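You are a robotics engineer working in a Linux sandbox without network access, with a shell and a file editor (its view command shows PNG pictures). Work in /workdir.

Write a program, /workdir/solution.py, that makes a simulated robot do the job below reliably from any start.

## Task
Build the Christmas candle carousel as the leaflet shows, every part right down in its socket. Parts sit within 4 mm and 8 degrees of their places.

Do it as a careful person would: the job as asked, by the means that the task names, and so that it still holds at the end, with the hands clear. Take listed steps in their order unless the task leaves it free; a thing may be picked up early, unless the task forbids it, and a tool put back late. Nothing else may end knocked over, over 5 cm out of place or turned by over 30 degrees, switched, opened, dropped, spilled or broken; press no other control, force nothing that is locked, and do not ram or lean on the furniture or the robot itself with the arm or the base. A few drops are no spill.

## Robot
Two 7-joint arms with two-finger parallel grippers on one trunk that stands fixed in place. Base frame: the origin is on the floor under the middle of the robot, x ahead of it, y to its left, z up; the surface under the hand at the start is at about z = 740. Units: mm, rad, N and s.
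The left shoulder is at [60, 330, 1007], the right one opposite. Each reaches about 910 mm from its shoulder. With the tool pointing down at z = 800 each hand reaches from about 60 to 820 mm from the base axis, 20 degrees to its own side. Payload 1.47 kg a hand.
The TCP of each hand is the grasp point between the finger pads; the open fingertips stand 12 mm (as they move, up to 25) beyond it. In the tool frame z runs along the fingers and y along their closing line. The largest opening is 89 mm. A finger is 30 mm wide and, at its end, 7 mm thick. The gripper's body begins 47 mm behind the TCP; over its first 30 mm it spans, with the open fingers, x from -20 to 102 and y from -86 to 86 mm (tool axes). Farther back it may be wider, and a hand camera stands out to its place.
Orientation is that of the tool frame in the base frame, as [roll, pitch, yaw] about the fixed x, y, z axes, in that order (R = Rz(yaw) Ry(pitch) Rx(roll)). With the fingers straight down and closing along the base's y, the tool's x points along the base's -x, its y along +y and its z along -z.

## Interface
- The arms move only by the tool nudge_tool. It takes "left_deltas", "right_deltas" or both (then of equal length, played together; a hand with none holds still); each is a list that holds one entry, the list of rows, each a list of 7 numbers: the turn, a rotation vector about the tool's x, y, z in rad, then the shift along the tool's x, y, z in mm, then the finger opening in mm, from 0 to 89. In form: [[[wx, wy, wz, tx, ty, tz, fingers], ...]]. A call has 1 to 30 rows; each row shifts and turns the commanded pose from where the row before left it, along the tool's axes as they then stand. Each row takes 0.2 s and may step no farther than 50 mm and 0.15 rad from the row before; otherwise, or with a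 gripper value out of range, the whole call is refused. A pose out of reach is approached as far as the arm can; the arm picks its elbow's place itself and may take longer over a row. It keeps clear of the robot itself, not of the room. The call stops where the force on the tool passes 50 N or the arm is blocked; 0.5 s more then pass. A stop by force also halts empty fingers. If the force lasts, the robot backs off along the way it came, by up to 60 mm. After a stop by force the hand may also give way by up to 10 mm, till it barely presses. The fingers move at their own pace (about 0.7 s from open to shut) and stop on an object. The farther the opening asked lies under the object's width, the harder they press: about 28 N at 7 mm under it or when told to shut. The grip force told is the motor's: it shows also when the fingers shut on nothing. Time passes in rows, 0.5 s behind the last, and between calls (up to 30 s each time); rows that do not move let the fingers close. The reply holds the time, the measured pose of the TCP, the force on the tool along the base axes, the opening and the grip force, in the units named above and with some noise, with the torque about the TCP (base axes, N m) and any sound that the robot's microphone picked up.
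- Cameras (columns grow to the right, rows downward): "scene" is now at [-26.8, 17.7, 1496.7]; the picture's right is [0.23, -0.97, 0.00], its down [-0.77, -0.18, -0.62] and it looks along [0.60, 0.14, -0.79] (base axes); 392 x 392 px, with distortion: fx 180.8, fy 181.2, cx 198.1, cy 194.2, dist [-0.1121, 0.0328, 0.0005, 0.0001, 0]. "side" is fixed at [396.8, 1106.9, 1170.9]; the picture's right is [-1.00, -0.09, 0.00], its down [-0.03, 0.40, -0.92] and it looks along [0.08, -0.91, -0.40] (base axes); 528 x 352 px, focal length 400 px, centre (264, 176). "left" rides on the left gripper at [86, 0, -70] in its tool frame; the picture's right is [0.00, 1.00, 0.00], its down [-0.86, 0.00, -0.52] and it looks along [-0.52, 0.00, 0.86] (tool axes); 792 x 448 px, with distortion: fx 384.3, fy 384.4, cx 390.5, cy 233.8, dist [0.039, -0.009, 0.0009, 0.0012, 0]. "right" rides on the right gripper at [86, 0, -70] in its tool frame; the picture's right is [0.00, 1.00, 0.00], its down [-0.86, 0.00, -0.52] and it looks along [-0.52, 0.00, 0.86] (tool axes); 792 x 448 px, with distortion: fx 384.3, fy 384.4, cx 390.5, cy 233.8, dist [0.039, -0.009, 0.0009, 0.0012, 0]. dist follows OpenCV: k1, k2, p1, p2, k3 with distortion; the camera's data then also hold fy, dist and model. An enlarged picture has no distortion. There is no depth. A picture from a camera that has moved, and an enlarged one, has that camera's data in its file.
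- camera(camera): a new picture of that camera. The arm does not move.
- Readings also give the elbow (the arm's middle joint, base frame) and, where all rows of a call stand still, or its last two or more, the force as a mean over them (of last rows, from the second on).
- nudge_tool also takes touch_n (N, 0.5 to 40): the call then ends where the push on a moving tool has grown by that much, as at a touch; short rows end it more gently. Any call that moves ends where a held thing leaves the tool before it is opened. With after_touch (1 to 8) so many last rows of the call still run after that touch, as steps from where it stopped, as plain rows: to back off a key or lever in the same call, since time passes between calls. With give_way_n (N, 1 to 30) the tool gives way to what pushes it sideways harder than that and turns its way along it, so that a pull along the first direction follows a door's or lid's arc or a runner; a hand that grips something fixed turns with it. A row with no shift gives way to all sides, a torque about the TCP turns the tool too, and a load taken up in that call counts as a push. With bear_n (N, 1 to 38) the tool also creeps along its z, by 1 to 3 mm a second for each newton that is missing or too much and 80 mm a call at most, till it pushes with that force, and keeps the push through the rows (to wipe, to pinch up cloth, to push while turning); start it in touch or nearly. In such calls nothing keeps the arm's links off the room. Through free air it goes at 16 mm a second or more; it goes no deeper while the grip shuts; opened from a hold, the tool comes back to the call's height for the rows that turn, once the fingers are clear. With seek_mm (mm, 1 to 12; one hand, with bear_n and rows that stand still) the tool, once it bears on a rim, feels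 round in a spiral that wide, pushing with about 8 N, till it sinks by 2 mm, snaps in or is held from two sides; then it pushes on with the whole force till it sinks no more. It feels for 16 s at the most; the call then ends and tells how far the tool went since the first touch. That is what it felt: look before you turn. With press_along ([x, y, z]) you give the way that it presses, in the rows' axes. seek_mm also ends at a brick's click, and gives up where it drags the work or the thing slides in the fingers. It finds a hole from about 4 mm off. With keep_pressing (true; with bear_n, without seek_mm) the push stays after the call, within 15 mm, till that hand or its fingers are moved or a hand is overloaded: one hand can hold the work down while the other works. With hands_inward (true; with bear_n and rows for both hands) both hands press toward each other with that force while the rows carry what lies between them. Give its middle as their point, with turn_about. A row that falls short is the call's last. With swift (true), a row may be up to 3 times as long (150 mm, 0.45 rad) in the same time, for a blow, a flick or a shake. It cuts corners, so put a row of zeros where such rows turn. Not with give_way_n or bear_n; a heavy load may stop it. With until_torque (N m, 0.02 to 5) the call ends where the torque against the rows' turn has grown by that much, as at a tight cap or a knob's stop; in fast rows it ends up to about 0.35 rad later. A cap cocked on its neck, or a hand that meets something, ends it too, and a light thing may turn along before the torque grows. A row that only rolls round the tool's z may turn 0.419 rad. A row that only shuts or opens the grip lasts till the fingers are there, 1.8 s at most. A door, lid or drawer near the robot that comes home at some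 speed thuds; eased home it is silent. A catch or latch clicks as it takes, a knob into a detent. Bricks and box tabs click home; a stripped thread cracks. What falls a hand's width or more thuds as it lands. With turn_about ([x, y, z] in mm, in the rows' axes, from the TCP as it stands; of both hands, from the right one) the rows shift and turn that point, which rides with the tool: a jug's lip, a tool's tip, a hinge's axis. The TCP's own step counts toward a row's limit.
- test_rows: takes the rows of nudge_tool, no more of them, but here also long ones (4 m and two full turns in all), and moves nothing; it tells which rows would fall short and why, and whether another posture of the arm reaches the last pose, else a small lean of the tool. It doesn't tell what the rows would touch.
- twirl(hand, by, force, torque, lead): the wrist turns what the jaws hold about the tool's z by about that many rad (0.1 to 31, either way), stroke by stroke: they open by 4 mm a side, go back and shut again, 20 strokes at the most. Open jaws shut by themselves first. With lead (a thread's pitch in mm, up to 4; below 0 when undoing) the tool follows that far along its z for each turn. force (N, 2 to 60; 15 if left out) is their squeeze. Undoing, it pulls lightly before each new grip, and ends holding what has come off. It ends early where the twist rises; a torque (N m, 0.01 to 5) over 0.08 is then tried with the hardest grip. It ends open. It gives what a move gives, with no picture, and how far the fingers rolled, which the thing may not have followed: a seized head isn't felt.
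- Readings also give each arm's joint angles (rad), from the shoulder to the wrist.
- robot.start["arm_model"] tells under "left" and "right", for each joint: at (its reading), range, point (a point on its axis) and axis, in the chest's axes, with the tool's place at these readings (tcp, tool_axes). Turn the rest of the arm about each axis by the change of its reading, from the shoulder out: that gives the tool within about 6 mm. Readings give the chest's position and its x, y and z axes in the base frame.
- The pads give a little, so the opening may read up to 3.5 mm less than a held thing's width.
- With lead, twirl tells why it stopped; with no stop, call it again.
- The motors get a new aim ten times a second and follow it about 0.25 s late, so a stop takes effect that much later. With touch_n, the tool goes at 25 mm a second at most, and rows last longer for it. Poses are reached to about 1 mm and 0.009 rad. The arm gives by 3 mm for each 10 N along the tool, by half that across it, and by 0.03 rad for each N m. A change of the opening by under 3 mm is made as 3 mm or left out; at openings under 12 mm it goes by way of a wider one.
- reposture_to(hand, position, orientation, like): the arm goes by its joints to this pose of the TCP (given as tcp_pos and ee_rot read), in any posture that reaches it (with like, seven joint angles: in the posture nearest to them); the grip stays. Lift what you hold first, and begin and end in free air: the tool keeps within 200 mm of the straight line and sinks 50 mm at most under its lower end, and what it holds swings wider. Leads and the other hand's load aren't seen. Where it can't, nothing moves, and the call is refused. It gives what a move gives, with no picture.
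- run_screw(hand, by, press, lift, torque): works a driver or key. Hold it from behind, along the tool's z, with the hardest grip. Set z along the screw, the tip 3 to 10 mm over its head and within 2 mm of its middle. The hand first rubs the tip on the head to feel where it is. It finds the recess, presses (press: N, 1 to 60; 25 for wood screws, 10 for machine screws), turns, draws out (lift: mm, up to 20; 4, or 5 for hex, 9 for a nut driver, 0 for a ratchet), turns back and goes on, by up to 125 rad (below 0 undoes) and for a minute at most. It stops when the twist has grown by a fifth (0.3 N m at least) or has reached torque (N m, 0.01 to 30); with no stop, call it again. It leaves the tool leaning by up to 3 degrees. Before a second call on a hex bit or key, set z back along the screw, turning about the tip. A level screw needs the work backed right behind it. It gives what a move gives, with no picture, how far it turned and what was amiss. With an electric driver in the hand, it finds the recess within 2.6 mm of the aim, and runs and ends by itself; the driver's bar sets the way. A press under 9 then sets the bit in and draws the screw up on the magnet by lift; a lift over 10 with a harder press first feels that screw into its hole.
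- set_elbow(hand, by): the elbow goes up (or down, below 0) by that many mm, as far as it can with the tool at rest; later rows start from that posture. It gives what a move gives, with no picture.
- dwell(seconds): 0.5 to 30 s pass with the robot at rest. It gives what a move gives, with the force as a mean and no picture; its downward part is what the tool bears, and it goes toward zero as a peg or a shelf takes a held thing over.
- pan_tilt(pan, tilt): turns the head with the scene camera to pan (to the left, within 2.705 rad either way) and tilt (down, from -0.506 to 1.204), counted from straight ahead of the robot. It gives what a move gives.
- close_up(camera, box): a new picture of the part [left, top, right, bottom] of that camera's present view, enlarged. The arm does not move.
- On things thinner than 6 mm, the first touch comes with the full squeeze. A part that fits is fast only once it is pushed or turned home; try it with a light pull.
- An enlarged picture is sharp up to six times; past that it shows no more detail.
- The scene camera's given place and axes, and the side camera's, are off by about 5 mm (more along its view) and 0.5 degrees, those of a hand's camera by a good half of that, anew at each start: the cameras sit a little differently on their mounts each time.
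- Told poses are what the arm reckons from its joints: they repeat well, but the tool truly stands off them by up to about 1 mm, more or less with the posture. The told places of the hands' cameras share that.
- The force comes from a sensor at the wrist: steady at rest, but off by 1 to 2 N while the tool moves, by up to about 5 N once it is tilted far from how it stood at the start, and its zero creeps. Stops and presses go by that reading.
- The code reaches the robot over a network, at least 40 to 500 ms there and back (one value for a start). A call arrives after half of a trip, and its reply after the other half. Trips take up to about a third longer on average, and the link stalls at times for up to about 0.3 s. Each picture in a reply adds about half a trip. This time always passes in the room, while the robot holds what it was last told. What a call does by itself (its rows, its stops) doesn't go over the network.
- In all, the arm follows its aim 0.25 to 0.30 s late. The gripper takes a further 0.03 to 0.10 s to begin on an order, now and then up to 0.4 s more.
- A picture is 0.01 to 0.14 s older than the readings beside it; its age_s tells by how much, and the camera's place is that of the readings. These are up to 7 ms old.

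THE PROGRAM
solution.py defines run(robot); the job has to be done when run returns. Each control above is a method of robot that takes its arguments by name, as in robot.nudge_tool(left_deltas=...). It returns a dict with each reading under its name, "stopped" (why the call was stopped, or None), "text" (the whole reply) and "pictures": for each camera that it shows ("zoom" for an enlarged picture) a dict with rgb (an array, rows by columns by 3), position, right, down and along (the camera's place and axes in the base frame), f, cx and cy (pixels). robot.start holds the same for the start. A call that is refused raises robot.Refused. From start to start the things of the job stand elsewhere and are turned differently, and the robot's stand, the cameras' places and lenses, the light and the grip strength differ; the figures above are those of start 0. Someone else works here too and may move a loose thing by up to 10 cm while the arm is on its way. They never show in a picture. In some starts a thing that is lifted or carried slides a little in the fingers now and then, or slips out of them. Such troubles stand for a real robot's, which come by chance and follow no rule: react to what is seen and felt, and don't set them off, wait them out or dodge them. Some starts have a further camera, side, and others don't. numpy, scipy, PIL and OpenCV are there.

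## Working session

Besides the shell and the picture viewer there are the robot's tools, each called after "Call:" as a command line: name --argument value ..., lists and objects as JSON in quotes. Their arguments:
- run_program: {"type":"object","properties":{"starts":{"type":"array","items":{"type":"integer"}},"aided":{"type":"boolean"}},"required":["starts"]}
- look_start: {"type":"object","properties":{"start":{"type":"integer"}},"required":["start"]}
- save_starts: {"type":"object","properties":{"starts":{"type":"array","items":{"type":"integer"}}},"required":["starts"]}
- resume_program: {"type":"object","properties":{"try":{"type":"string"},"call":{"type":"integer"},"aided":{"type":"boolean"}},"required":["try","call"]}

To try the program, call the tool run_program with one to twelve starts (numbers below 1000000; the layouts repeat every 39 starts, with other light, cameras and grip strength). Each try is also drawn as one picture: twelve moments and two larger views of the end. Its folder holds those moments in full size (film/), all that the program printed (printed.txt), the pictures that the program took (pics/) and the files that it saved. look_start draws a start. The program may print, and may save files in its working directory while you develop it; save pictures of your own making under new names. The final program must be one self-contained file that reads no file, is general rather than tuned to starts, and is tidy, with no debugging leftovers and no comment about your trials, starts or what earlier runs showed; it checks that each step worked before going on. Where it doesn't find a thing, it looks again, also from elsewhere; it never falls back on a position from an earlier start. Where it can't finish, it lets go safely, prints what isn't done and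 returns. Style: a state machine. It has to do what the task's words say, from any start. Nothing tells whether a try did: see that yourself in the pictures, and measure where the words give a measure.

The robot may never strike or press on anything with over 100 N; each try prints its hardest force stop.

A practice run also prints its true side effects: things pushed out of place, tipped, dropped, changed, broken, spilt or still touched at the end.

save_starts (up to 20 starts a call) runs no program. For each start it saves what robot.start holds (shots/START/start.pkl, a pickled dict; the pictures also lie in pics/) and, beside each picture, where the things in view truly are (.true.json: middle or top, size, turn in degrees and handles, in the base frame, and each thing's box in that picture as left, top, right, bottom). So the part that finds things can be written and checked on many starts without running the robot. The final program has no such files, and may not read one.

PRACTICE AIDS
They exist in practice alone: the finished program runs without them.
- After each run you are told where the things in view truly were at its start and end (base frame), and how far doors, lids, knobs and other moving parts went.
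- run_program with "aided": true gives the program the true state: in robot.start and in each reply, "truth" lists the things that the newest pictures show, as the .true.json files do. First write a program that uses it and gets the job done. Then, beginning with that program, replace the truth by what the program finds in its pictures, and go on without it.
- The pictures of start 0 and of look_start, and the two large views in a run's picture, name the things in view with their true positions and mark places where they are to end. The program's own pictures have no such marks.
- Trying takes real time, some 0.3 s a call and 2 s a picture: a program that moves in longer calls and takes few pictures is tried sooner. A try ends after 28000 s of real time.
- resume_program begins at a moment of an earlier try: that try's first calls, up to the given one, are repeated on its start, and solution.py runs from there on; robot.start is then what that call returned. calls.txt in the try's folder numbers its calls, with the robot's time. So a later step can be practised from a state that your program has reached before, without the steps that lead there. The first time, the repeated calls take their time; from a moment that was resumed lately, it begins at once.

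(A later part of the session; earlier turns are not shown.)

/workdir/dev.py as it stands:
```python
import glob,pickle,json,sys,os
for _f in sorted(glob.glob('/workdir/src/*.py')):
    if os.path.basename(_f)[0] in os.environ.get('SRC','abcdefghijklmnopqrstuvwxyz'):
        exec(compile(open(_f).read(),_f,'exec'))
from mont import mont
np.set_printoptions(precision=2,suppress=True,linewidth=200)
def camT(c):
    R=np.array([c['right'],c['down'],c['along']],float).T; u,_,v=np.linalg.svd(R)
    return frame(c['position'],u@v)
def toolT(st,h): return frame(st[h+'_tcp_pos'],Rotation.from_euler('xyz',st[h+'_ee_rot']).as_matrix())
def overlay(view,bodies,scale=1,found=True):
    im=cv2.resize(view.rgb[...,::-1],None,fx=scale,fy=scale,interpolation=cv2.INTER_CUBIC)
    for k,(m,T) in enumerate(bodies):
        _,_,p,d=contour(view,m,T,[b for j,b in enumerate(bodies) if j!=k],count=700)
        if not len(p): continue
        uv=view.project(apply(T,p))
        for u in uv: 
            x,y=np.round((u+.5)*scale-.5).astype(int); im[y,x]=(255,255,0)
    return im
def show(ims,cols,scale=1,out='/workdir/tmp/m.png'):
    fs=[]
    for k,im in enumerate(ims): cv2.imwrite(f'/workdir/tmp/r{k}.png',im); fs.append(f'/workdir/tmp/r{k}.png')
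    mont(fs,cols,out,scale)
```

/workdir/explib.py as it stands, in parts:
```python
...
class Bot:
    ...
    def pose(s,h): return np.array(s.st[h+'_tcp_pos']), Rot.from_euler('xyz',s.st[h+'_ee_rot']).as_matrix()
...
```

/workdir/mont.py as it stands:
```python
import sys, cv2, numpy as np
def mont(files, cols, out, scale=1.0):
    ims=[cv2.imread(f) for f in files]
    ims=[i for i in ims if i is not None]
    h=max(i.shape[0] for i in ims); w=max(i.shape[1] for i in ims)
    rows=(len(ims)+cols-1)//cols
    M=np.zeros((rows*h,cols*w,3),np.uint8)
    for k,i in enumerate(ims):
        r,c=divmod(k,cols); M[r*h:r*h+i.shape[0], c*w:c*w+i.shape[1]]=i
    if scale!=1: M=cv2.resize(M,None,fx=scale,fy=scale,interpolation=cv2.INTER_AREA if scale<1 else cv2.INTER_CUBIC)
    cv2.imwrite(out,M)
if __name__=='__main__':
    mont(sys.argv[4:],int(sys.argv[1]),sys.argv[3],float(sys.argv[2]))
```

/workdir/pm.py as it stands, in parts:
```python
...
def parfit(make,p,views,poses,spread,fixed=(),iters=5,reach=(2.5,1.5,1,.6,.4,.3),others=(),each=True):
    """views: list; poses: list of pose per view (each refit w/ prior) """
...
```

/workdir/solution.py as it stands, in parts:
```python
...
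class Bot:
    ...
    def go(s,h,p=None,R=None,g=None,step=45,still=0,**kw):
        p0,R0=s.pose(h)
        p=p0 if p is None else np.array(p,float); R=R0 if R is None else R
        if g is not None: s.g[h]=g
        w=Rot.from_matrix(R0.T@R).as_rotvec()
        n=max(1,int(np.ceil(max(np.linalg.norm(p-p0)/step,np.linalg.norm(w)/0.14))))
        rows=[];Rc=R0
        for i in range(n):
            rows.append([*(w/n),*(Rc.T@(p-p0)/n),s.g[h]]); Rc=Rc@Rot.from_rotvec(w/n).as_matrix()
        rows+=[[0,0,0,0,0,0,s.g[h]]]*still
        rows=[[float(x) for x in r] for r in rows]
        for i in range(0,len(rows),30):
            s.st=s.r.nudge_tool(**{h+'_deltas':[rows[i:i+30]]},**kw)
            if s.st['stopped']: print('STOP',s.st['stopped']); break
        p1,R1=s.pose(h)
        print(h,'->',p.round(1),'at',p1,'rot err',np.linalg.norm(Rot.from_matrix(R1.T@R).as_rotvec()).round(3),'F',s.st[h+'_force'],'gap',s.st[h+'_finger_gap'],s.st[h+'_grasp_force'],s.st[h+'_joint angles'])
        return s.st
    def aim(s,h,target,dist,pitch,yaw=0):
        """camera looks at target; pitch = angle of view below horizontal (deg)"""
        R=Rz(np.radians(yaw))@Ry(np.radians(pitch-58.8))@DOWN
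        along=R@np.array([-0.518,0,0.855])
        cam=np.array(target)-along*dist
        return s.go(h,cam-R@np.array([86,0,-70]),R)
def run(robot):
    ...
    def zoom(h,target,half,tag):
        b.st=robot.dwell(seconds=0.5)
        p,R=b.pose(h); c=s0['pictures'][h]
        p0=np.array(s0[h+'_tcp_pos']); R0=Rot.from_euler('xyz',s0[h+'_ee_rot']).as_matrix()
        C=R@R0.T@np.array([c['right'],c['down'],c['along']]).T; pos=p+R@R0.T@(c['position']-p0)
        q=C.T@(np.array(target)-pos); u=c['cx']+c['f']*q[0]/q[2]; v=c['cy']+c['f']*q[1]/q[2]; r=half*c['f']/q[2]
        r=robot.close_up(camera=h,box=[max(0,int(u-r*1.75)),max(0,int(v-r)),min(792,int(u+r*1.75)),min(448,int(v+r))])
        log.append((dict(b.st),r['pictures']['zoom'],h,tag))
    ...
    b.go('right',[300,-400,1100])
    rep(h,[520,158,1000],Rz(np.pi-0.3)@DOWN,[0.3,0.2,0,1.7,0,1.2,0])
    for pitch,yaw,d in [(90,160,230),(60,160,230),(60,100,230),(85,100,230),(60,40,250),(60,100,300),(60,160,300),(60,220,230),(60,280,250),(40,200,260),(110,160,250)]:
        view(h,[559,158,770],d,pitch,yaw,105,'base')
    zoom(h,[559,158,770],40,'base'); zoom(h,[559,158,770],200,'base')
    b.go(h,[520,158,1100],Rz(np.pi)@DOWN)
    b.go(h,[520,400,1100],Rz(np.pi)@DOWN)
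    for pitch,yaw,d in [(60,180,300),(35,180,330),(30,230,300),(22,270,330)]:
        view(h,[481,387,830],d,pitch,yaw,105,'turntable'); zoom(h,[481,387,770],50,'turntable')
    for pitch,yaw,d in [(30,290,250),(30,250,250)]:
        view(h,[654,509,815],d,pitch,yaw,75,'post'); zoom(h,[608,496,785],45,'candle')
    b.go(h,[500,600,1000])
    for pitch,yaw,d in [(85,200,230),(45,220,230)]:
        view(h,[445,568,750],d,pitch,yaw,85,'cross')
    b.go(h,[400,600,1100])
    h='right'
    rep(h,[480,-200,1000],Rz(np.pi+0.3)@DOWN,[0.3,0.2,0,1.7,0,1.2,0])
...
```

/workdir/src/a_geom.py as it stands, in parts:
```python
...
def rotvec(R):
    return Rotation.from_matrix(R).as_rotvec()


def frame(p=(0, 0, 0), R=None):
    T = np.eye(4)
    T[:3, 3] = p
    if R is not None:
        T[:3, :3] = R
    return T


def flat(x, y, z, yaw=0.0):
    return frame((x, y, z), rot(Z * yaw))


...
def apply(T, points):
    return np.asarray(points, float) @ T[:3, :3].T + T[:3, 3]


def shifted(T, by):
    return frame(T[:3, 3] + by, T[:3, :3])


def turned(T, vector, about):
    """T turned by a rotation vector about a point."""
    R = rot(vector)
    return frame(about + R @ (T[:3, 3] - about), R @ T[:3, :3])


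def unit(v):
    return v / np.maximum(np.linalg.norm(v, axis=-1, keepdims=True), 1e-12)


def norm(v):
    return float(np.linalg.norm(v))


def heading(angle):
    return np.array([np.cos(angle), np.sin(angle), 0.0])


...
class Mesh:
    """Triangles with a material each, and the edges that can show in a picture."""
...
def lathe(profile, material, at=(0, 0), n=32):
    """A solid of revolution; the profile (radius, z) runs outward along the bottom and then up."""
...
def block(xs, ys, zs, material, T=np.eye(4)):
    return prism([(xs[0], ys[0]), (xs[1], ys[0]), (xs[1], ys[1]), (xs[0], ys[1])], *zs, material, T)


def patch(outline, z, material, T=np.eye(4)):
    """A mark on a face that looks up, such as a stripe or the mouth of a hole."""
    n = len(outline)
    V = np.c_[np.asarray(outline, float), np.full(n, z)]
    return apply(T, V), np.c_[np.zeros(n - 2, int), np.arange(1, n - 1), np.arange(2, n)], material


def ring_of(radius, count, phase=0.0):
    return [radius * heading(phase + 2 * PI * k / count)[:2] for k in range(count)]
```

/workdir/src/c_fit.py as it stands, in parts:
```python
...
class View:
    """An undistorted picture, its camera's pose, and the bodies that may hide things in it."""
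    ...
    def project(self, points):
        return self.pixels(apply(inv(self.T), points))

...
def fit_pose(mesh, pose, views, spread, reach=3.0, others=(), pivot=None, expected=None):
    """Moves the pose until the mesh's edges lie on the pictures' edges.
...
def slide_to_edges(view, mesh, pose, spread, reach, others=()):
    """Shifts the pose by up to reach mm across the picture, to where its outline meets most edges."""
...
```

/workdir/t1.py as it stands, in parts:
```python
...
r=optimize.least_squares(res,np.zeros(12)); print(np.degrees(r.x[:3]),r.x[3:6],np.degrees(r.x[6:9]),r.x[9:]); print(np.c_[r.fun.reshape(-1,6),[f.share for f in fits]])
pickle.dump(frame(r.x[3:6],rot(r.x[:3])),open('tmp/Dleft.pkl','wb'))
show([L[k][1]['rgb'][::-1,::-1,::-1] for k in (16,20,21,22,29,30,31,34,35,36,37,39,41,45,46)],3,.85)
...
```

View /workdir/tmp/m.png

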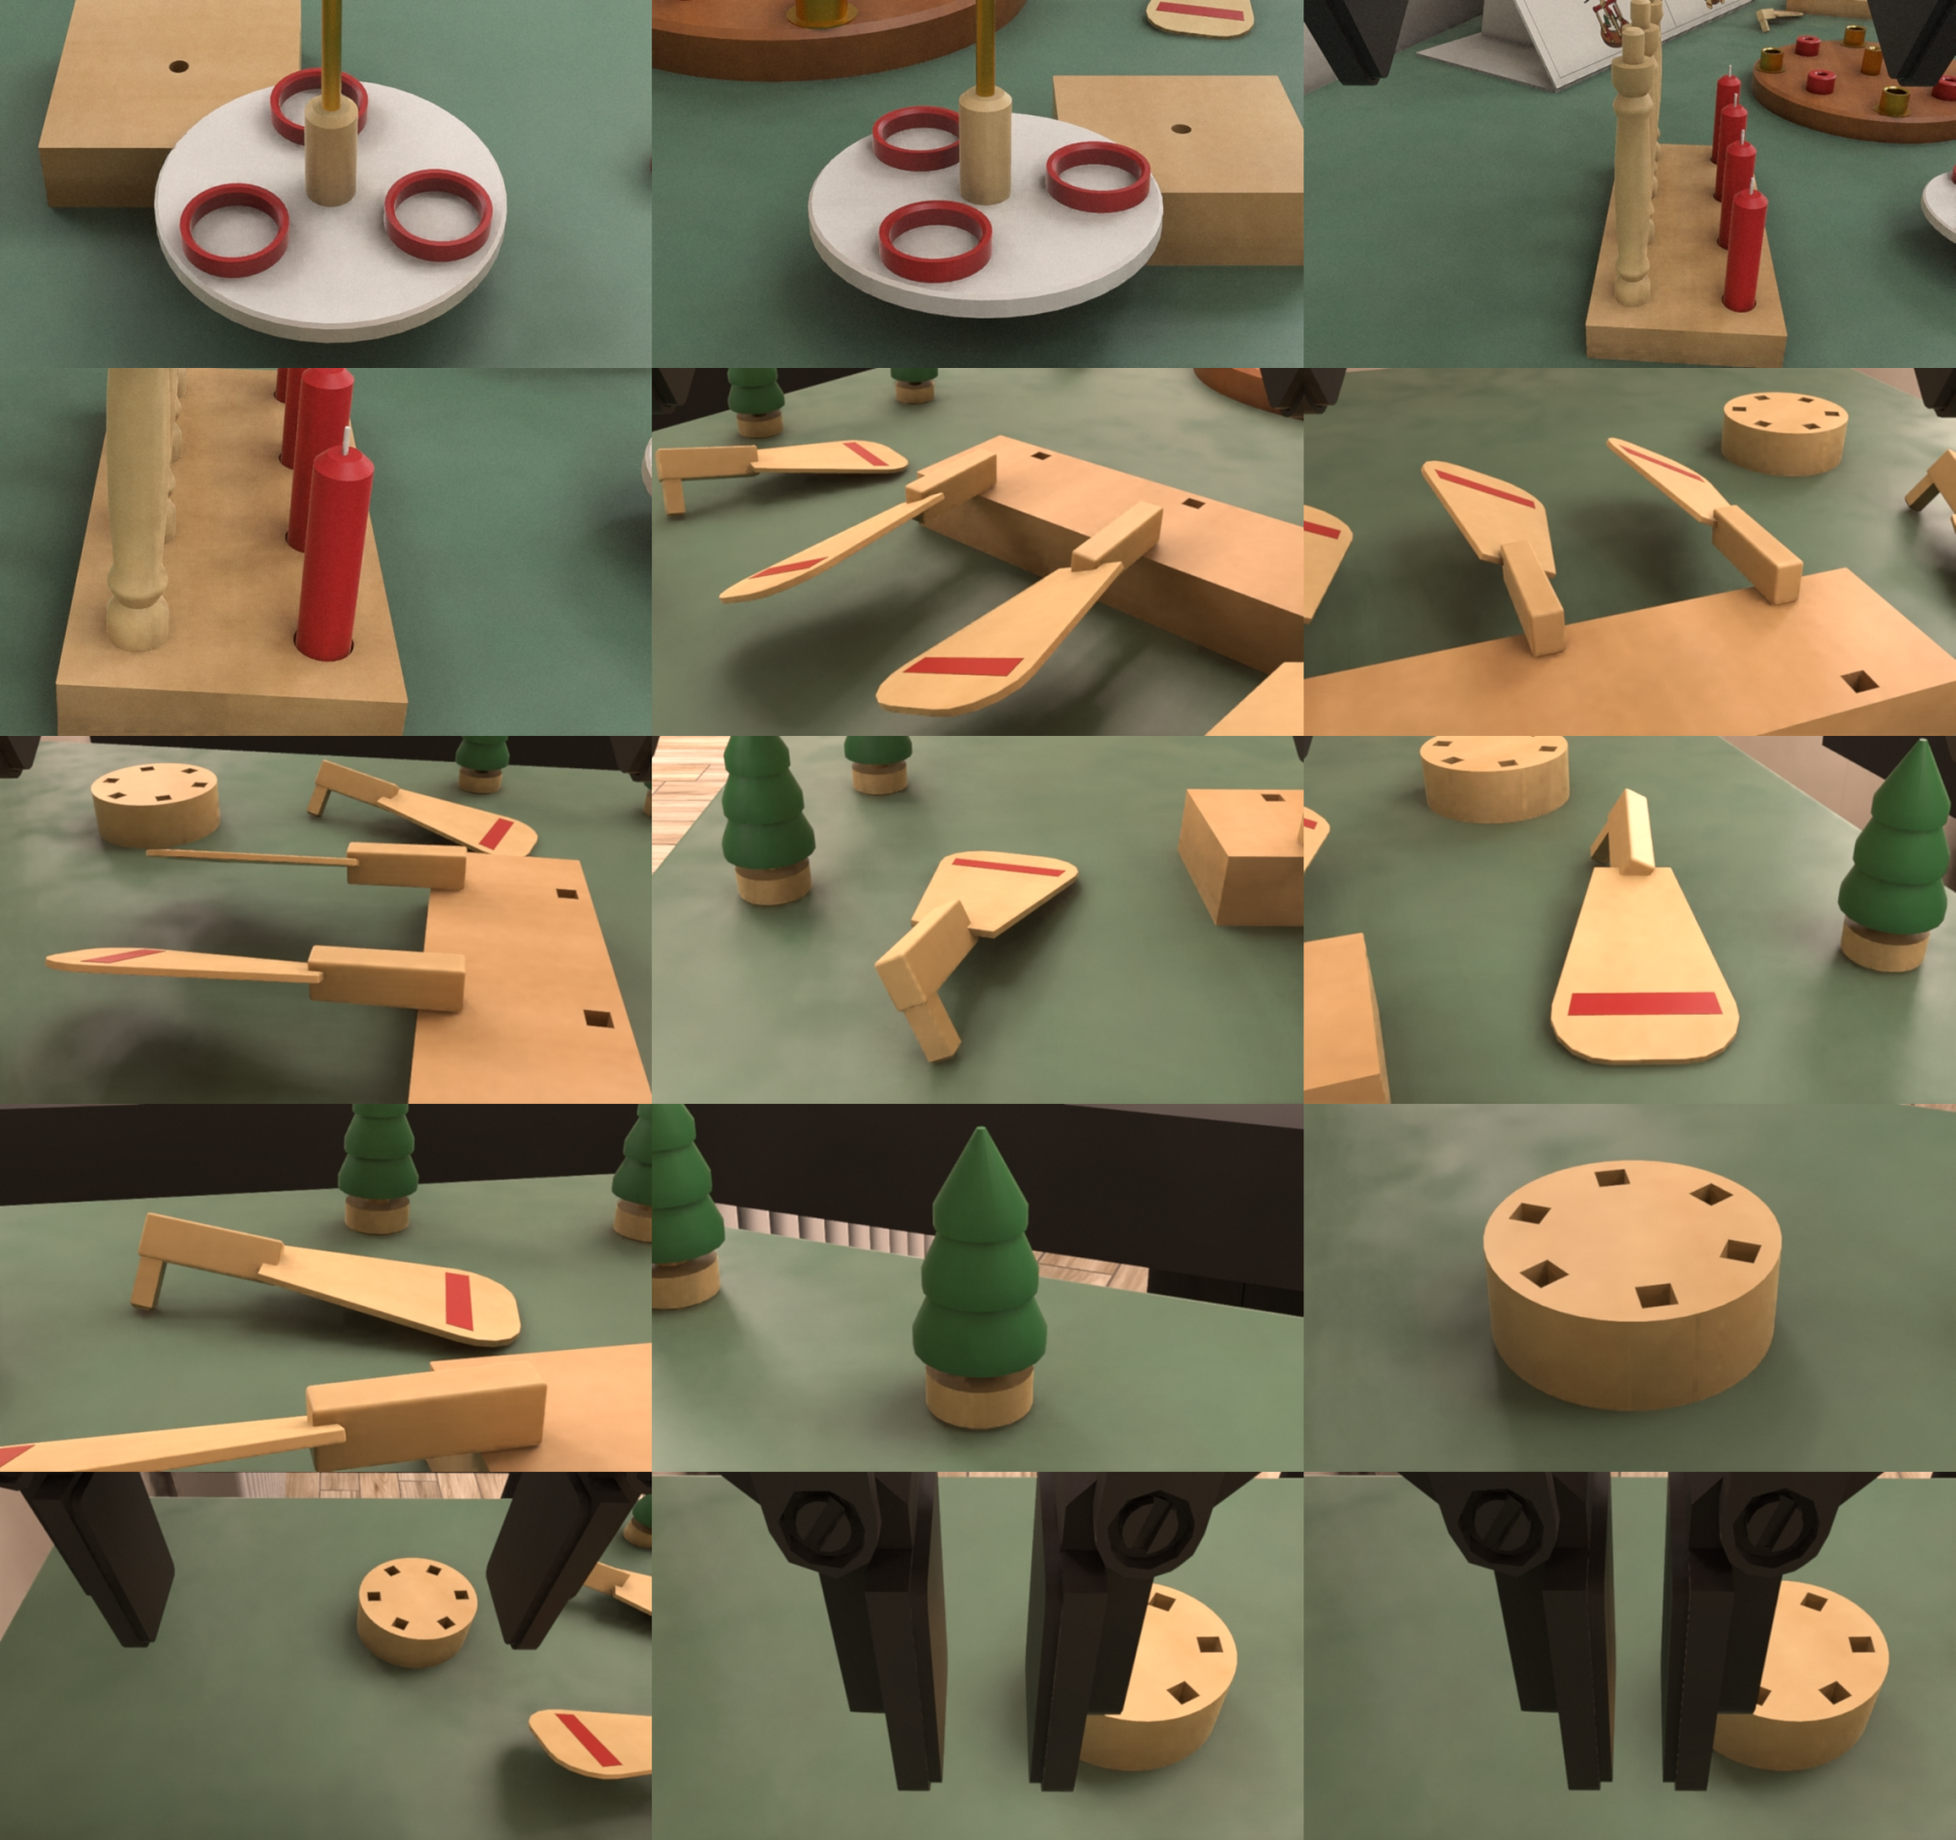

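```bash
cd /workdir; cat > t2.py <<'EOF'
from pm import *
DL=pickle.load(open('tmp/Dleft.pkl','rb'))
def views(tag,D=np.eye(4)): return [View(c,camT(c)@D) for st,c,h,t in L if t==tag]
def hub(p):
    P=[lathe([(0,0),(28,0),(28,20),(0,20)],3,n=64)]
    for k in range(6):
        w=p['w']/2; P.append(patch([(p['r']-w,-w),(p['r']+w,-w),(p['r']+w,w),(p['r']-w,w)],20.01,4,flat(0,0,0,k*PI/3)))
    return Mesh(*P)
sp=[.01]*3+[3]*3
V=views('hub'); T0=flat(429,-289,740,np.radians(32)); p=dict(r=21,w=6.3); m=hub(p)
for dy in (0,30):
    T1=turned(T0,Z*np.radians(dy),T0[:3,3]); fs=[fit_pose(m,slide_to_edges(v,m,T1,sp,6),[v],sp,reach=2) for v in V]; print(dy,[f.share for f in fs],[f.pose[:3,3] for f in fs])
    if min(f.share for f in fs)>.8: parfit(hub,p,V,[f.pose for f in fs],sp,reach=(.6,.4,.3))
def tt(p):
    P=[lathe([(0,0),(2.5,0),(2.5,p['d0'])],1,n=12),lathe([(0,p['d0']),(48,p['d0']),(48,p['d1']-p['c']),(48-p['c'],p['d1']),(0,p['d1'])],5,n=64),
       lathe([(p['sr'],p['d1']),(p['sr'],p['s1']),(p['s3'],p['s2']),(0,p['s2'])],3,n=24),lathe([(p['r'],p['s2']),(p['r'],184),(p['r']-1,185),(0,185)],1,n=24)]
    for a in ring_of(p['rr'],3): P.append(lathe([(p['ro'],p['d1']),(p['ro'],p['rh']),(p['ri']+p['rc'],p['rh']),(p['ri'],p['rh']-p['rc']),(p['ri'],p['d1'])],2,a))
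    return Mesh(*P)
V=views('turntable',DL); p=dict(d0=24,d1=30,c=1,sr=7,s1=58,s2=61,s3=4,r=2.5,rr=31.5,ro=14,ri=12,rc=.5,rh=36); m=tt(p)
best=max([fit_pose(m,flat(482,387.6,740.6,np.radians(96+a)),V[1:3],[.002,.002,.1,1,1,1],reach=3) for a in (0,30,60,90)],key=lambda f:f.share); print(best.share,best.pose[:3,3],np.degrees(rotvec(best.pose[:3,:3])))
p,ps=parfit(tt,p,V,[best.pose]*len(V),[.002,.002,.05,1,1,.3],reach=(3,2.5,2,1.5,1,.7,.5,.4,.3)); print([q[:3,3] for q in ps])
ims=[overlay(V[6],[(tt(p),ps[6])]),overlay(V[7],[(tt(p),ps[7])])]
def cross(p):
    P=[lathe([(p['h0'],12),(p['h0'],0),(p['r0'],0),(p['r0'],12),(p['h0'],12)],2)]
    for k in range(4):
        T=flat(0,0,0,PI/4+k*PI/2); P.append(lathe([(p['h1'],12),(p['h1'],0),(p['r1'],0),(p['r1'],12),(p['h1'],12)],2,apply(T,(p['R'],0,0))[:2]))
        P.append(block((11,60),(-p['w'],p['w']),(0.1,11.9),2,T))
    return Mesh(*P)
V=views('cross',DL); p=dict(h0=3,r0=14.5,h1=4.4,r1=12.5,R=69,w=8); m=cross(p); T0=flat(446,568.6,740.6,np.radians(-48))
ps=[fit_pose(m,T0,[v],sp,reach=2).pose for v in V]; p,ps=parfit(cross,p,V,ps,[.003,.003,.05,1,1,.3],reach=(1,.7,.5,.3)); print([q[:3,3] for q in ps])
def unwrap(v,c,z0,z1,half,s=8):
    side=unit(np.cross(Z,v.T[:3,3]-c)); r,z=np.meshgrid(np.arange(-half,half,1/s),np.arange(z1,z0,-1/s))
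    uv=v.project(c+r[...,None]*side+z[...,None]*Z).astype('f4'); im=cv2.remap(v.rgb[...,::-1],uv[...,0],uv[...,1],cv2.INTER_CUBIC)
    for zz in range(int(np.ceil(z0/5)*5),int(z1),5):
        y=int((z1-zz)*s); cv2.line(im,(0,y),(12,y),(0,255,255),1); cv2.putText(im,str(zz),(14,y+4),0,.4,(0,255,255),1)
    for rr in range(-10,11,5): x=int((rr+half)*s); cv2.line(im,(x,0),(x,10),(0,255,255),1)
    return im
U=[unwrap(views('post',DL)[1],np.array([655,509.6,747.6]),5,72,16),unwrap(views('post',DL)[1],np.array([655,509.6,747.6]),70,137,16),unwrap(views('candle',DL)[1],np.array([609,496.6,745.6]),15,82,16),unwrap(views('tree')[0],np.array([377,-52,740.]),-5,62,22)]
cv2.imwrite('tmp/u.png',np.hstack(U)); show(ims+[np.hstack(U[:3]),U[3]],2)
EOF
time python3 t2.py
```

```text
0 [np.float64(0.9908616187989556), np.float64(0.969309462915601)] [array([ 431.67, -288.86,  741.06]), array([ 431.14, -288.96,  741.81])]
r=20.97(0.02) w=6.22(0.02) | inl 0.98 med 0.14
30 [np.float64(0.6566970091027308), np.float64(0.5530012771392082)] [array([ 431.65, -288.86,  741.06]), array([ 431.12, -288.94,  741.86])]
0.729498861047836 [480.94 387.37 739.98] [  -0.04   -0.14 -173.81]
d0=24.59(0.13) d1=29.74(0.12) c=0.00(0.01) sr=6.88(0.02) s1=58.55(0.13) s2=60.69(0.13) s3=4.96(0.05) r=2.31(0.02) rr=30.96(0.02) ro=14.08(0.02) ri=12.45(0.02) rc=1.70(0.02) rh=36.51(0.12) | inl 0.83 med 0.28
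[array([481.33, 387.35, 740.01]), array([481.17, 387.36, 739.71]), array([481.55, 387.32, 739.88]), array([481.21, 387.32, 739.44]), array([480.96, 387.49, 740.1 ]), array([480.93, 387.47, 740.1 ]), array([480.97, 387.3 , 740.42]), array([480.93, 387.53, 740.6 ])]
h0=2.75(0.10) r0=14.73(0.42) h1=4.33(0.04) r1=12.55(0.03) R=69.02(0.08) w=8.02(0.03) | inl 0.73 med 0.27
[array([445.17, 568.57, 740.58]), array([444.74, 568.52, 740.02])]
real	0m3.906s
user	0m5.024s
sys	0m0.132s
```

View /workdir/tmp/m.png

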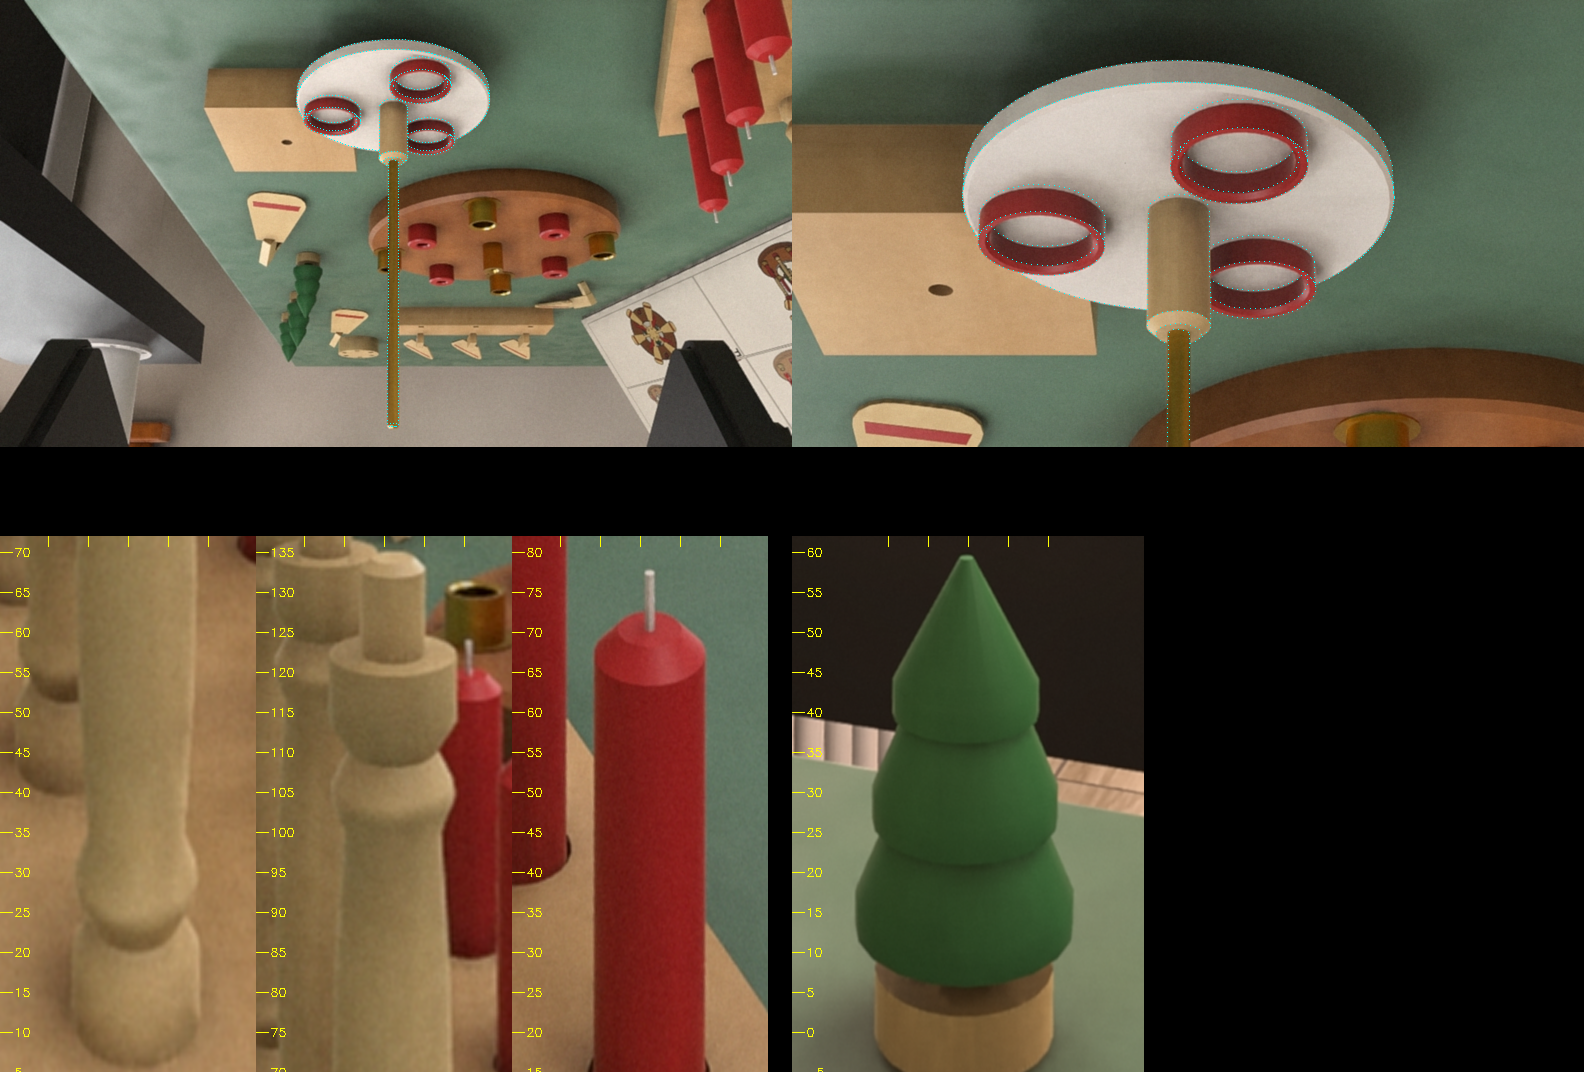

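```bash
cd /workdir
cat > src/d_arm.py <<'EOF'


# ---------------------------------------------------------------- the arms

class Trouble(Exception):
    """A step did not go as planned."""


class Kinematics:
    """Forward and inverse kinematics of one arm, for many poses at once."""

    def __init__(self, model, chest):
        self.at = np.array(model['at'])
        self.limits = np.array(model['range'])
        self.points = apply(chest, model['point'])
        self.axes = unit(np.array(model['axis']) @ chest[:3, :3].T)
        self.tool = chest @ frame(model['tcp'], Rotation.from_matrix(np.transpose(model['tool_axes'])).as_matrix())
        self.shoulder = self.points[1]

    def forward(self, q):
        """Tool rotation and position, and each joint's point and axis."""
        R, p = np.tile(np.eye(3), (len(q), 1, 1)), np.zeros((len(q), 3))
        points, axes = [], []
        for k, (point, axis) in enumerate(zip(self.points, self.axes)):
            points.append(R @ point + p)
            axes.append(R @ axis)
            K = np.cross(np.eye(3), axis)
            a = (q[:, k] - self.at[k])[:, None, None]
            R = R @ (np.eye(3) + np.sin(a) * K + (1 - np.cos(a)) * (K @ K))
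            p = points[-1] - R @ point
        return R @ self.tool[:3, :3], R @ self.tool[:3, 3] + p, np.stack(points, 1), np.stack(axes, 1)

    def seed(self, poses):
        """An elbow-up posture near each pose."""
        z = poses[:, :3, 2]
        out = poses[:, :3, 3] - 247 * z - self.shoulder
        azimuth = np.arctan2(out[:, 1], out[:, 0])
        q = np.tile([0, 0.4, 0, 1.6, 0, 1.2, 0], (len(poses), 1))
        q[:, 0] = azimuth * self.axes[0, 2]
        q[:, 5] -= 0.7 * (z[:, 0] * np.cos(azimuth) + z[:, 1] * np.sin(azimuth))
        R, _, _, axes = self.forward(q)
        x, wanted = R[:, :, 0], poses[:, :3, 0]
        q[:, 6] = np.arctan2(np.sum(np.cross(x, wanted) * axes[:, 6], 1), np.sum(x * wanted, 1))
        return q

    def solve(self, poses, start=None, rounds=22):
        """Joint angles for the poses, and for each whether it is reached with room to spare."""
        poses = np.asarray(poses)
        q = self.seed(poses) if start is None else np.array(start, float)
        low, high = self.limits[:, 0] + 0.1, self.limits[:, 1] - 0.1
        low[3] = 0.56
        for k in range(rounds + 1):
            R, p, points, axes = self.forward(q)
            miss = np.c_[(poses[:, :3, 3] - p) / 300, rotvec(poses[:, :3, :3] @ R.transpose(0, 2, 1))]
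            if k == rounds:
                break
            J = np.concatenate([np.cross(axes, p[:, None] - points) / 300, axes], 2).transpose(0, 2, 1)
            back = J.transpose(0, 2, 1) @ np.linalg.inv(J @ J.transpose(0, 2, 1) + 0.001 * np.eye(6))
            ease = -q * [0, 0, 0.5, 0, 0.1, 0, 0] * (k < rounds - 5)
            step = ease + (back @ (miss - (J @ ease[..., None])[..., 0])[..., None])[..., 0]
            q = np.clip(q + step / np.maximum(1, np.abs(step).max(1, keepdims=True) / 0.4), low, high)
        return q, np.linalg.norm(miss, axis=1) < 0.004


class Arm:
    """One arm with its gripper and camera."""

    def __init__(self, robot, side, readings):
        self.robot, self.side, self.readings = robot, side, readings
        start = robot.start
        chest = frame(start['chest position'], np.transpose(start['chest axes']))
        self.kinematics = Kinematics(start['arm_model'][side], chest)
        self.lens = start['pictures'][side]
        self.told_mount = inv(self.pose) @ camera_pose(self.lens)
        self.correction = np.eye(4)
        self.aim = self.pose
        self.opening = float(self.reading('finger_gap'))

    def reading(self, name):
        return self.readings[f'{self.side}_{name}']

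    @property
    def pose(self):
        return frame(self.reading('tcp_pos'), Rotation.from_euler('xyz', self.reading('ee_rot')).as_matrix())

    @property
    def joints(self):
        return np.array(self.reading('joint angles'))

    @property
    def force(self):
        return np.array(self.reading('force'))

    @property
    def gap(self):
        return self.reading('finger_gap')

    @property
    def mount(self):
        return self.told_mount @ self.correction

    def take(self, reply):
        self.readings.update(reply)
        return reply['stopped']

    def off(self, pose):
        """How far the tool stands from a pose, in mm and rad."""
        error = inv(self.pose) @ pose
        return norm(error[:3, 3]), norm(rotvec(error[:3, :3]))

    def move(self, *poses, step=40.0, turn=0.12, opening=None, still=0, **options):
        """Goes through the poses on straight lines. Returns why it was stopped, or None."""
        if opening is not None:
            self.opening = float(np.clip(opening, 0, 89))
        rows = []
        for pose in poses:
            way = pose[:3, 3] - self.aim[:3, 3]
            twist = rotvec(self.aim[:3, :3].T @ pose[:3, :3])
            n = max(1, int(np.ceil(max(norm(way) / step, norm(twist) / turn))))
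            for k in range(n):
                R = self.aim[:3, :3] @ rot(twist * k / n)
                rows.append([*(twist / n), *(R.T @ way / n), self.opening])
            self.aim = pose
        rows += [[0, 0, 0, 0, 0, 0, self.opening]] * still
        stopped = None
        while rows and not stopped:
            chunk, rows = np.array(rows[:30], float).tolist(), rows[30:]
            stopped = self.take(self.robot.nudge_tool(**{self.side + '_deltas': [chunk]}, **options))
        distance, angle = self.off(self.aim)
        if stopped or distance > 2.5 or angle > 0.03:
            self.aim = self.pose
        return stopped

    def grip(self, opening, still=2):
        return self.move(opening=opening, still=still)

    def reposture(self, pose, joints):
        self.take(self.robot.reposture_to(hand=self.side, position=pose[:3, 3].tolist(),
                                          orientation=Rotation.from_matrix(pose[:3, :3]).as_euler('xyz').tolist(),
                                          like=[float(a) for a in joints]))
        self.aim = pose if self.off(pose)[0] < 2.5 else self.pose

    def rest(self):
        self.take(self.robot.dwell(seconds=0.5))

    def photo(self, points=None, border=12):
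        """A picture from the hand camera, enlarged on these points."""
        height, width = self.lens['rgb'].shape[:2]
        low, high = np.zeros(2), np.array([width, height], float)
        if points is not None:
            seen = apply(inv(self.pose @ self.mount), points)
            uv = self.lens['f'] * seen[:, :2] / np.maximum(seen[:, 2:], 20) + [self.lens['cx'], self.lens['cy']]
            a, b = np.clip(uv.min(0) - border, low, high), np.clip(uv.max(0) + border, low, high)
            half = high / 2 * max(((b - a) / high).max(), 0.18)
            middle = np.clip((a + b) / 2, half, high - half)
            low, high = middle - half, middle + half
        picture = self.robot.close_up(camera=self.side, box=[int(round(c)) for c in (*low, *high)])['pictures']['zoom']
        return View(picture, camera_pose(picture) @ self.correction)


def camera_pose(picture):
    axes = np.transpose([picture['right'], picture['down'], picture['along']])
    return frame(picture['position'], Rotation.from_matrix(axes).as_matrix())


def tool_axes(azimuth, lean=0.0, roll=0.0):
    """Fingers down with the camera toward the azimuth, then leaning so that they point that way."""
    return rot(Z * azimuth) @ rot(-Y * lean) @ rot(X * roll) @ np.diag([1.0, -1.0, -1.0])
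EOF
cat > build.py <<'EOF'
import glob,sys,os
letters=sys.argv[1]; extra=sys.argv[2:]
s=''.join(open(f).read() for f in sorted(glob.glob('src/*.py')) if letters=='all' or os.path.basename(f)[0] in letters)
for e in extra: s+='\n\n'+open(e).read()
open('solution.py','w').write(s); compile(s,'solution.py','exec'); print(len(s.splitlines()),'lines')
EOF
cat > x1.py <<'EOF'
import pickle
def run(robot):
    rd=dict(robot.start); Lf=Arm(robot,'left',rd); Rt=Arm(robot,'right',rd); log=[]
    def rep(a,T):
        q,ok=a.kinematics.solve([T]); a.reposture(T,q[0]); print(a.side,ok,q.round(2),a.joints.round(2),np.round(a.off(T),3))
    def snap(a,pts,tag,other):
        a.rest(); v=a.photo(np.array(pts,float)); log.append((v.rgb,v.f,v.centre,v.T,other.pose,other.gap,tag))
    def eye(a,pos,az,pitch=0):
        along=heading(az)*np.cos(pitch)-Z*np.sin(pitch); right=np.cross(Z,heading(az)); C=frame(pos,np.c_[right,np.cross(along,right),along]); return C@inv(a.mount)
    rep(Rt,frame([400,-250,1100],tool_axes(0.3)))
    S=np.array([450,200,1050.])
    rep(Lf,frame(S,tool_axes(0)))
    rep(Rt,eye(Rt,[450,-150,1110],PI/2))
    for az in (0,PI/2):
        Lf.move(frame(S,tool_axes(az)))
        for g in ((89,) if az==0 else (89,40,10)):
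            Lf.grip(g,5); snap(Rt,[S+[0,0,-40],S+[0,0,200]],'grip',Lf)
    Lf.move(frame(S,tool_axes(0)))
    Rt.move(eye(Rt,[450,-50,960],PI/2))
    def fetch(p,z,az,g,zs,tag,up=1050):
        T=frame([*p,z],tool_axes(az)); H=frame([*p,1080],tool_axes(az))
        Lf.move(H,opening=g); Lf.move(shifted(T,Z*30)); Lf.move(T,step=10); Lf.grip(0,4); print(tag,Lf.gap,Lf.force); Lf.move(shifted(T,Z*30),step=8); Lf.move(H)
        for up,pts in zs:
            Lf.move(frame([450,200,up],tool_axes(0))); snap(Rt,[[450,200,k] for k in pts],tag,Lf); print(Lf.force,Lf.gap)
        Lf.move(H); Lf.move(shifted(T,Z*30)); print(Lf.move(shifted(T,-Z*1),step=4,touch_n=4),Lf.pose[:3,3]-T[:3,3]); Lf.grip(g,4); Lf.move(shifted(T,Z*30),step=10); Lf.move(H)
    fetch((654.2,509),881,0.28,30,[(1080,(940,1000)),(1020,(930,1000))],'post')
    fetch((608,496),820,0.28+PI/2,30,[(1020,(935,1000))],'candle')
    fetch((481,387),930,0,20,[(1140,(935,1010)),(1180,(980,1050))],'tt')
    fetch((401,76),795,0,45,[(1010,(945,1000))],'tree')
    c=np.array([445,568])+30*heading(np.radians(-3))[:2]
    fetch(c,767,np.radians(-3),35,[(1080,(1010,1110))],'cross')
    pickle.dump(log,open('log.pkl','wb'))
EOF
python3 build.py acd x1.py
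```

```text
553 lines
```

Call:
run_program --starts '[0]'

```text
start 0: the program ran to its end; ended at 196 s after 100 calls; force stops 4, the hardest at 59 N; side effects: none; picture: runs/009_start0/film.png
truly, at the start (base frame, mm): carousel base middle [559.0, 158.0, 761.0], turned -78.0 degrees; carousel post middle [654.0, 509.0, 814.0], turned -74.0 degrees; small red candle middle [608.0, 496.0, 783.0], turned -74.0 degrees; carousel post middle [666.0, 464.0, 814.0], turned -74.0 degrees; small red candle middle [620.0, 452.0, 783.0], turned -74.0 degrees; carousel post middle [678.0, 420.0, 814.0], turned -74.0 degrees; small red candle middle [632.0, 407.0, 783.0], turned -74.0 degrees; carousel post middle [691.0, 376.0, 814.0], turned -74.0 degrees; small red candle middle [645.0, 363.0, 783.0], turned -74.0 degrees; carousel turntable middle [481.0, 387.0, 832.0], turned 96.0 degrees; little fir tree middle [354.0, -141.0, 769.0], turned -85.0 degrees; little fir tree middle [401.0, 76.0, 769.0], turned -96.0 degrees; little fir tree middle [377.0, -52.0, 769.0], turned 57.0 degrees; carousel cross middle [445.0, 568.0, 746.0], turned -48.0 degrees; carousel hub middle [429.0, -289.0, 750.0], turned 32.0 degrees; carousel vane middle [417.0, -169.0, 746.0], turned 73.0 degrees
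truly, at the end (base frame, mm): carousel base middle [559.0, 158.0, 761.0], turned -78.0 degrees; carousel post middle [655.0, 509.0, 814.0], turned -75.0 degrees; small red candle middle [608.0, 496.0, 783.0], turned -74.0 degrees; carousel post middle [667.0, 464.0, 814.0], turned -74.0 degrees; small red candle middle [620.0, 451.0, 783.0], turned -74.0 degrees; carousel post middle [679.0, 420.0, 814.0], turned -75.0 degrees; small red candle middle [633.0, 407.0, 783.0], turned -75.0 degrees; carousel post middle [691.0, 376.0, 814.0], turned -75.0 degrees; small red candle middle [645.0, 363.0, 783.0], turned -75.0 degrees; carousel turntable middle [480.0, 386.0, 833.0], turned 97.0 degrees; little fir tree middle [354.0, -141.0, 769.0], turned -85.0 degrees; little fir tree middle [401.0, 76.0, 769.0], turned -96.0 degrees; little fir tree middle [377.0, -52.0, 769.0], turned 57.0 degrees; carousel cross middle [443.0, 568.0, 746.0], turned -48.0 degrees; carousel hub middle [429.0, -289.0, 750.0], turned 32.0 degrees; carousel vane middle [417.0, -169.0, 746.0], turned 73.0 degrees
right [ True] [[ 0.23 -0.43 -0.    2.08  0.    1.5  -0.07]] [ 0.2  -0.43  0.02  2.08  0.01  1.49 -0.08] [0.361 0.004]
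left [ True] [[ 0.32 -0.23  0.    2.05 -0.    1.33  0.32]] [ 0.3  -0.23  0.02  2.04  0.    1.33  0.32] [0.374 0.004]
right [ True] [[ 0.3  -0.27 -0.04  2.12  1.07  1.21  1.45]] [ 0.26 -0.26 -0.01  2.12  1.08  1.22  1.45] [0.235 0.003]
post 15.6 [ 0.1 -0.2  0.3]
[ 0.1 -0.3 -0.3] 15.6
[ 0.2 -0.4 -0.3] 15.6
None [ 0.  -0.1  0. ]
candle 1.2 [-0.2  0.1  5.5]
[ 0.  -0.2 -0.1] 0.8
stopped in row 4 (left hand): the force on the tool changed by as much as was asked; the commanded pose now lies on the row's line, as far along as the tool got [ 0.4  0.8 25.9]
tt 4.8 [-0.4 -0.2 -0.2]
[-0.1 -0.2 -0.6] 4.8
[-0.3 -0.3 -0.7] 4.8
None [ 0.5 -0.8 -0.4]
tree 0.0 [ 0.  -0.4  0. ]
[-0.4 -0.7  0. ] 0.0
stopped in row 3 (left hand): the force on the tool changed by as much as was asked (hand on the other arm); the commanded pose now lies on the row's line, as far along as the tool got [ 4.3 -7.6 47.9]
cross 16.0 [-0.1 -0.4  0.4]
[ 0.  -0.4 -0.5] 16.0
stopped in row 8 (left hand): the force on the tool changed by as much as was asked; the commanded pose now lies on the row's line, as far along as the tool got [-0.05888604 -0.22992131  5.        ]
```

```bash
cd /workdir; cat > t3.py <<'EOF'
from dev import *
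L=pickle.load(open('runs/009_start0/log.pkl','rb'))
ims=[]
for k,(rgb,f,c,T,P,g,tag) in enumerate(L):
    v=View(dict(rgb=rgb,f=f,cx=c[0]+.5,cy=c[1]+.5),T)
    if tag=='grip':
        s=2; side=P[:3,0] if k==0 else P[:3,1]
        r,z=np.meshgrid(np.arange(-120,120,1/s),np.arange(-230,40,1/s))
        uv=v.project(P[:3,3]+r[...,None]*side+z[...,None]*P[:3,2]).astype('f4'); im=cv2.remap(rgb[...,::-1],uv[...,0],uv[...,1],cv2.INTER_CUBIC)
        im=(255*(im/255)**.6).astype('u1')
        for zz in range(-220,40,20): y=(zz+230)*s; im[y,::4]=(0,255,255); cv2.putText(im,str(zz),(0,y),0,.4,(0,0,255),1)
        for rr in range(-100,120,20): x=(rr+120)*s; im[::4,x]=(0,255,255); cv2.putText(im,str(rr),(x-10,535),0,.35,(0,0,255),1)
        ims.append(im)
show(ims,4,1,'tmp/g.png')
show([l[0][::-1,::-1,::-1] for l in L[4:]],3,.8)
mont(['tmp/g.png','tmp/m.png'],1,'tmp/m2.png')
a=cv2.imread('tmp/g.png');b=cv2.imread('tmp/m.png'); cv2.imwrite('tmp/m.png',np.vstack([a[:,:1900],b[:,:1900]]))
EOF
python3 t3.py
```

```text
(no output)
```

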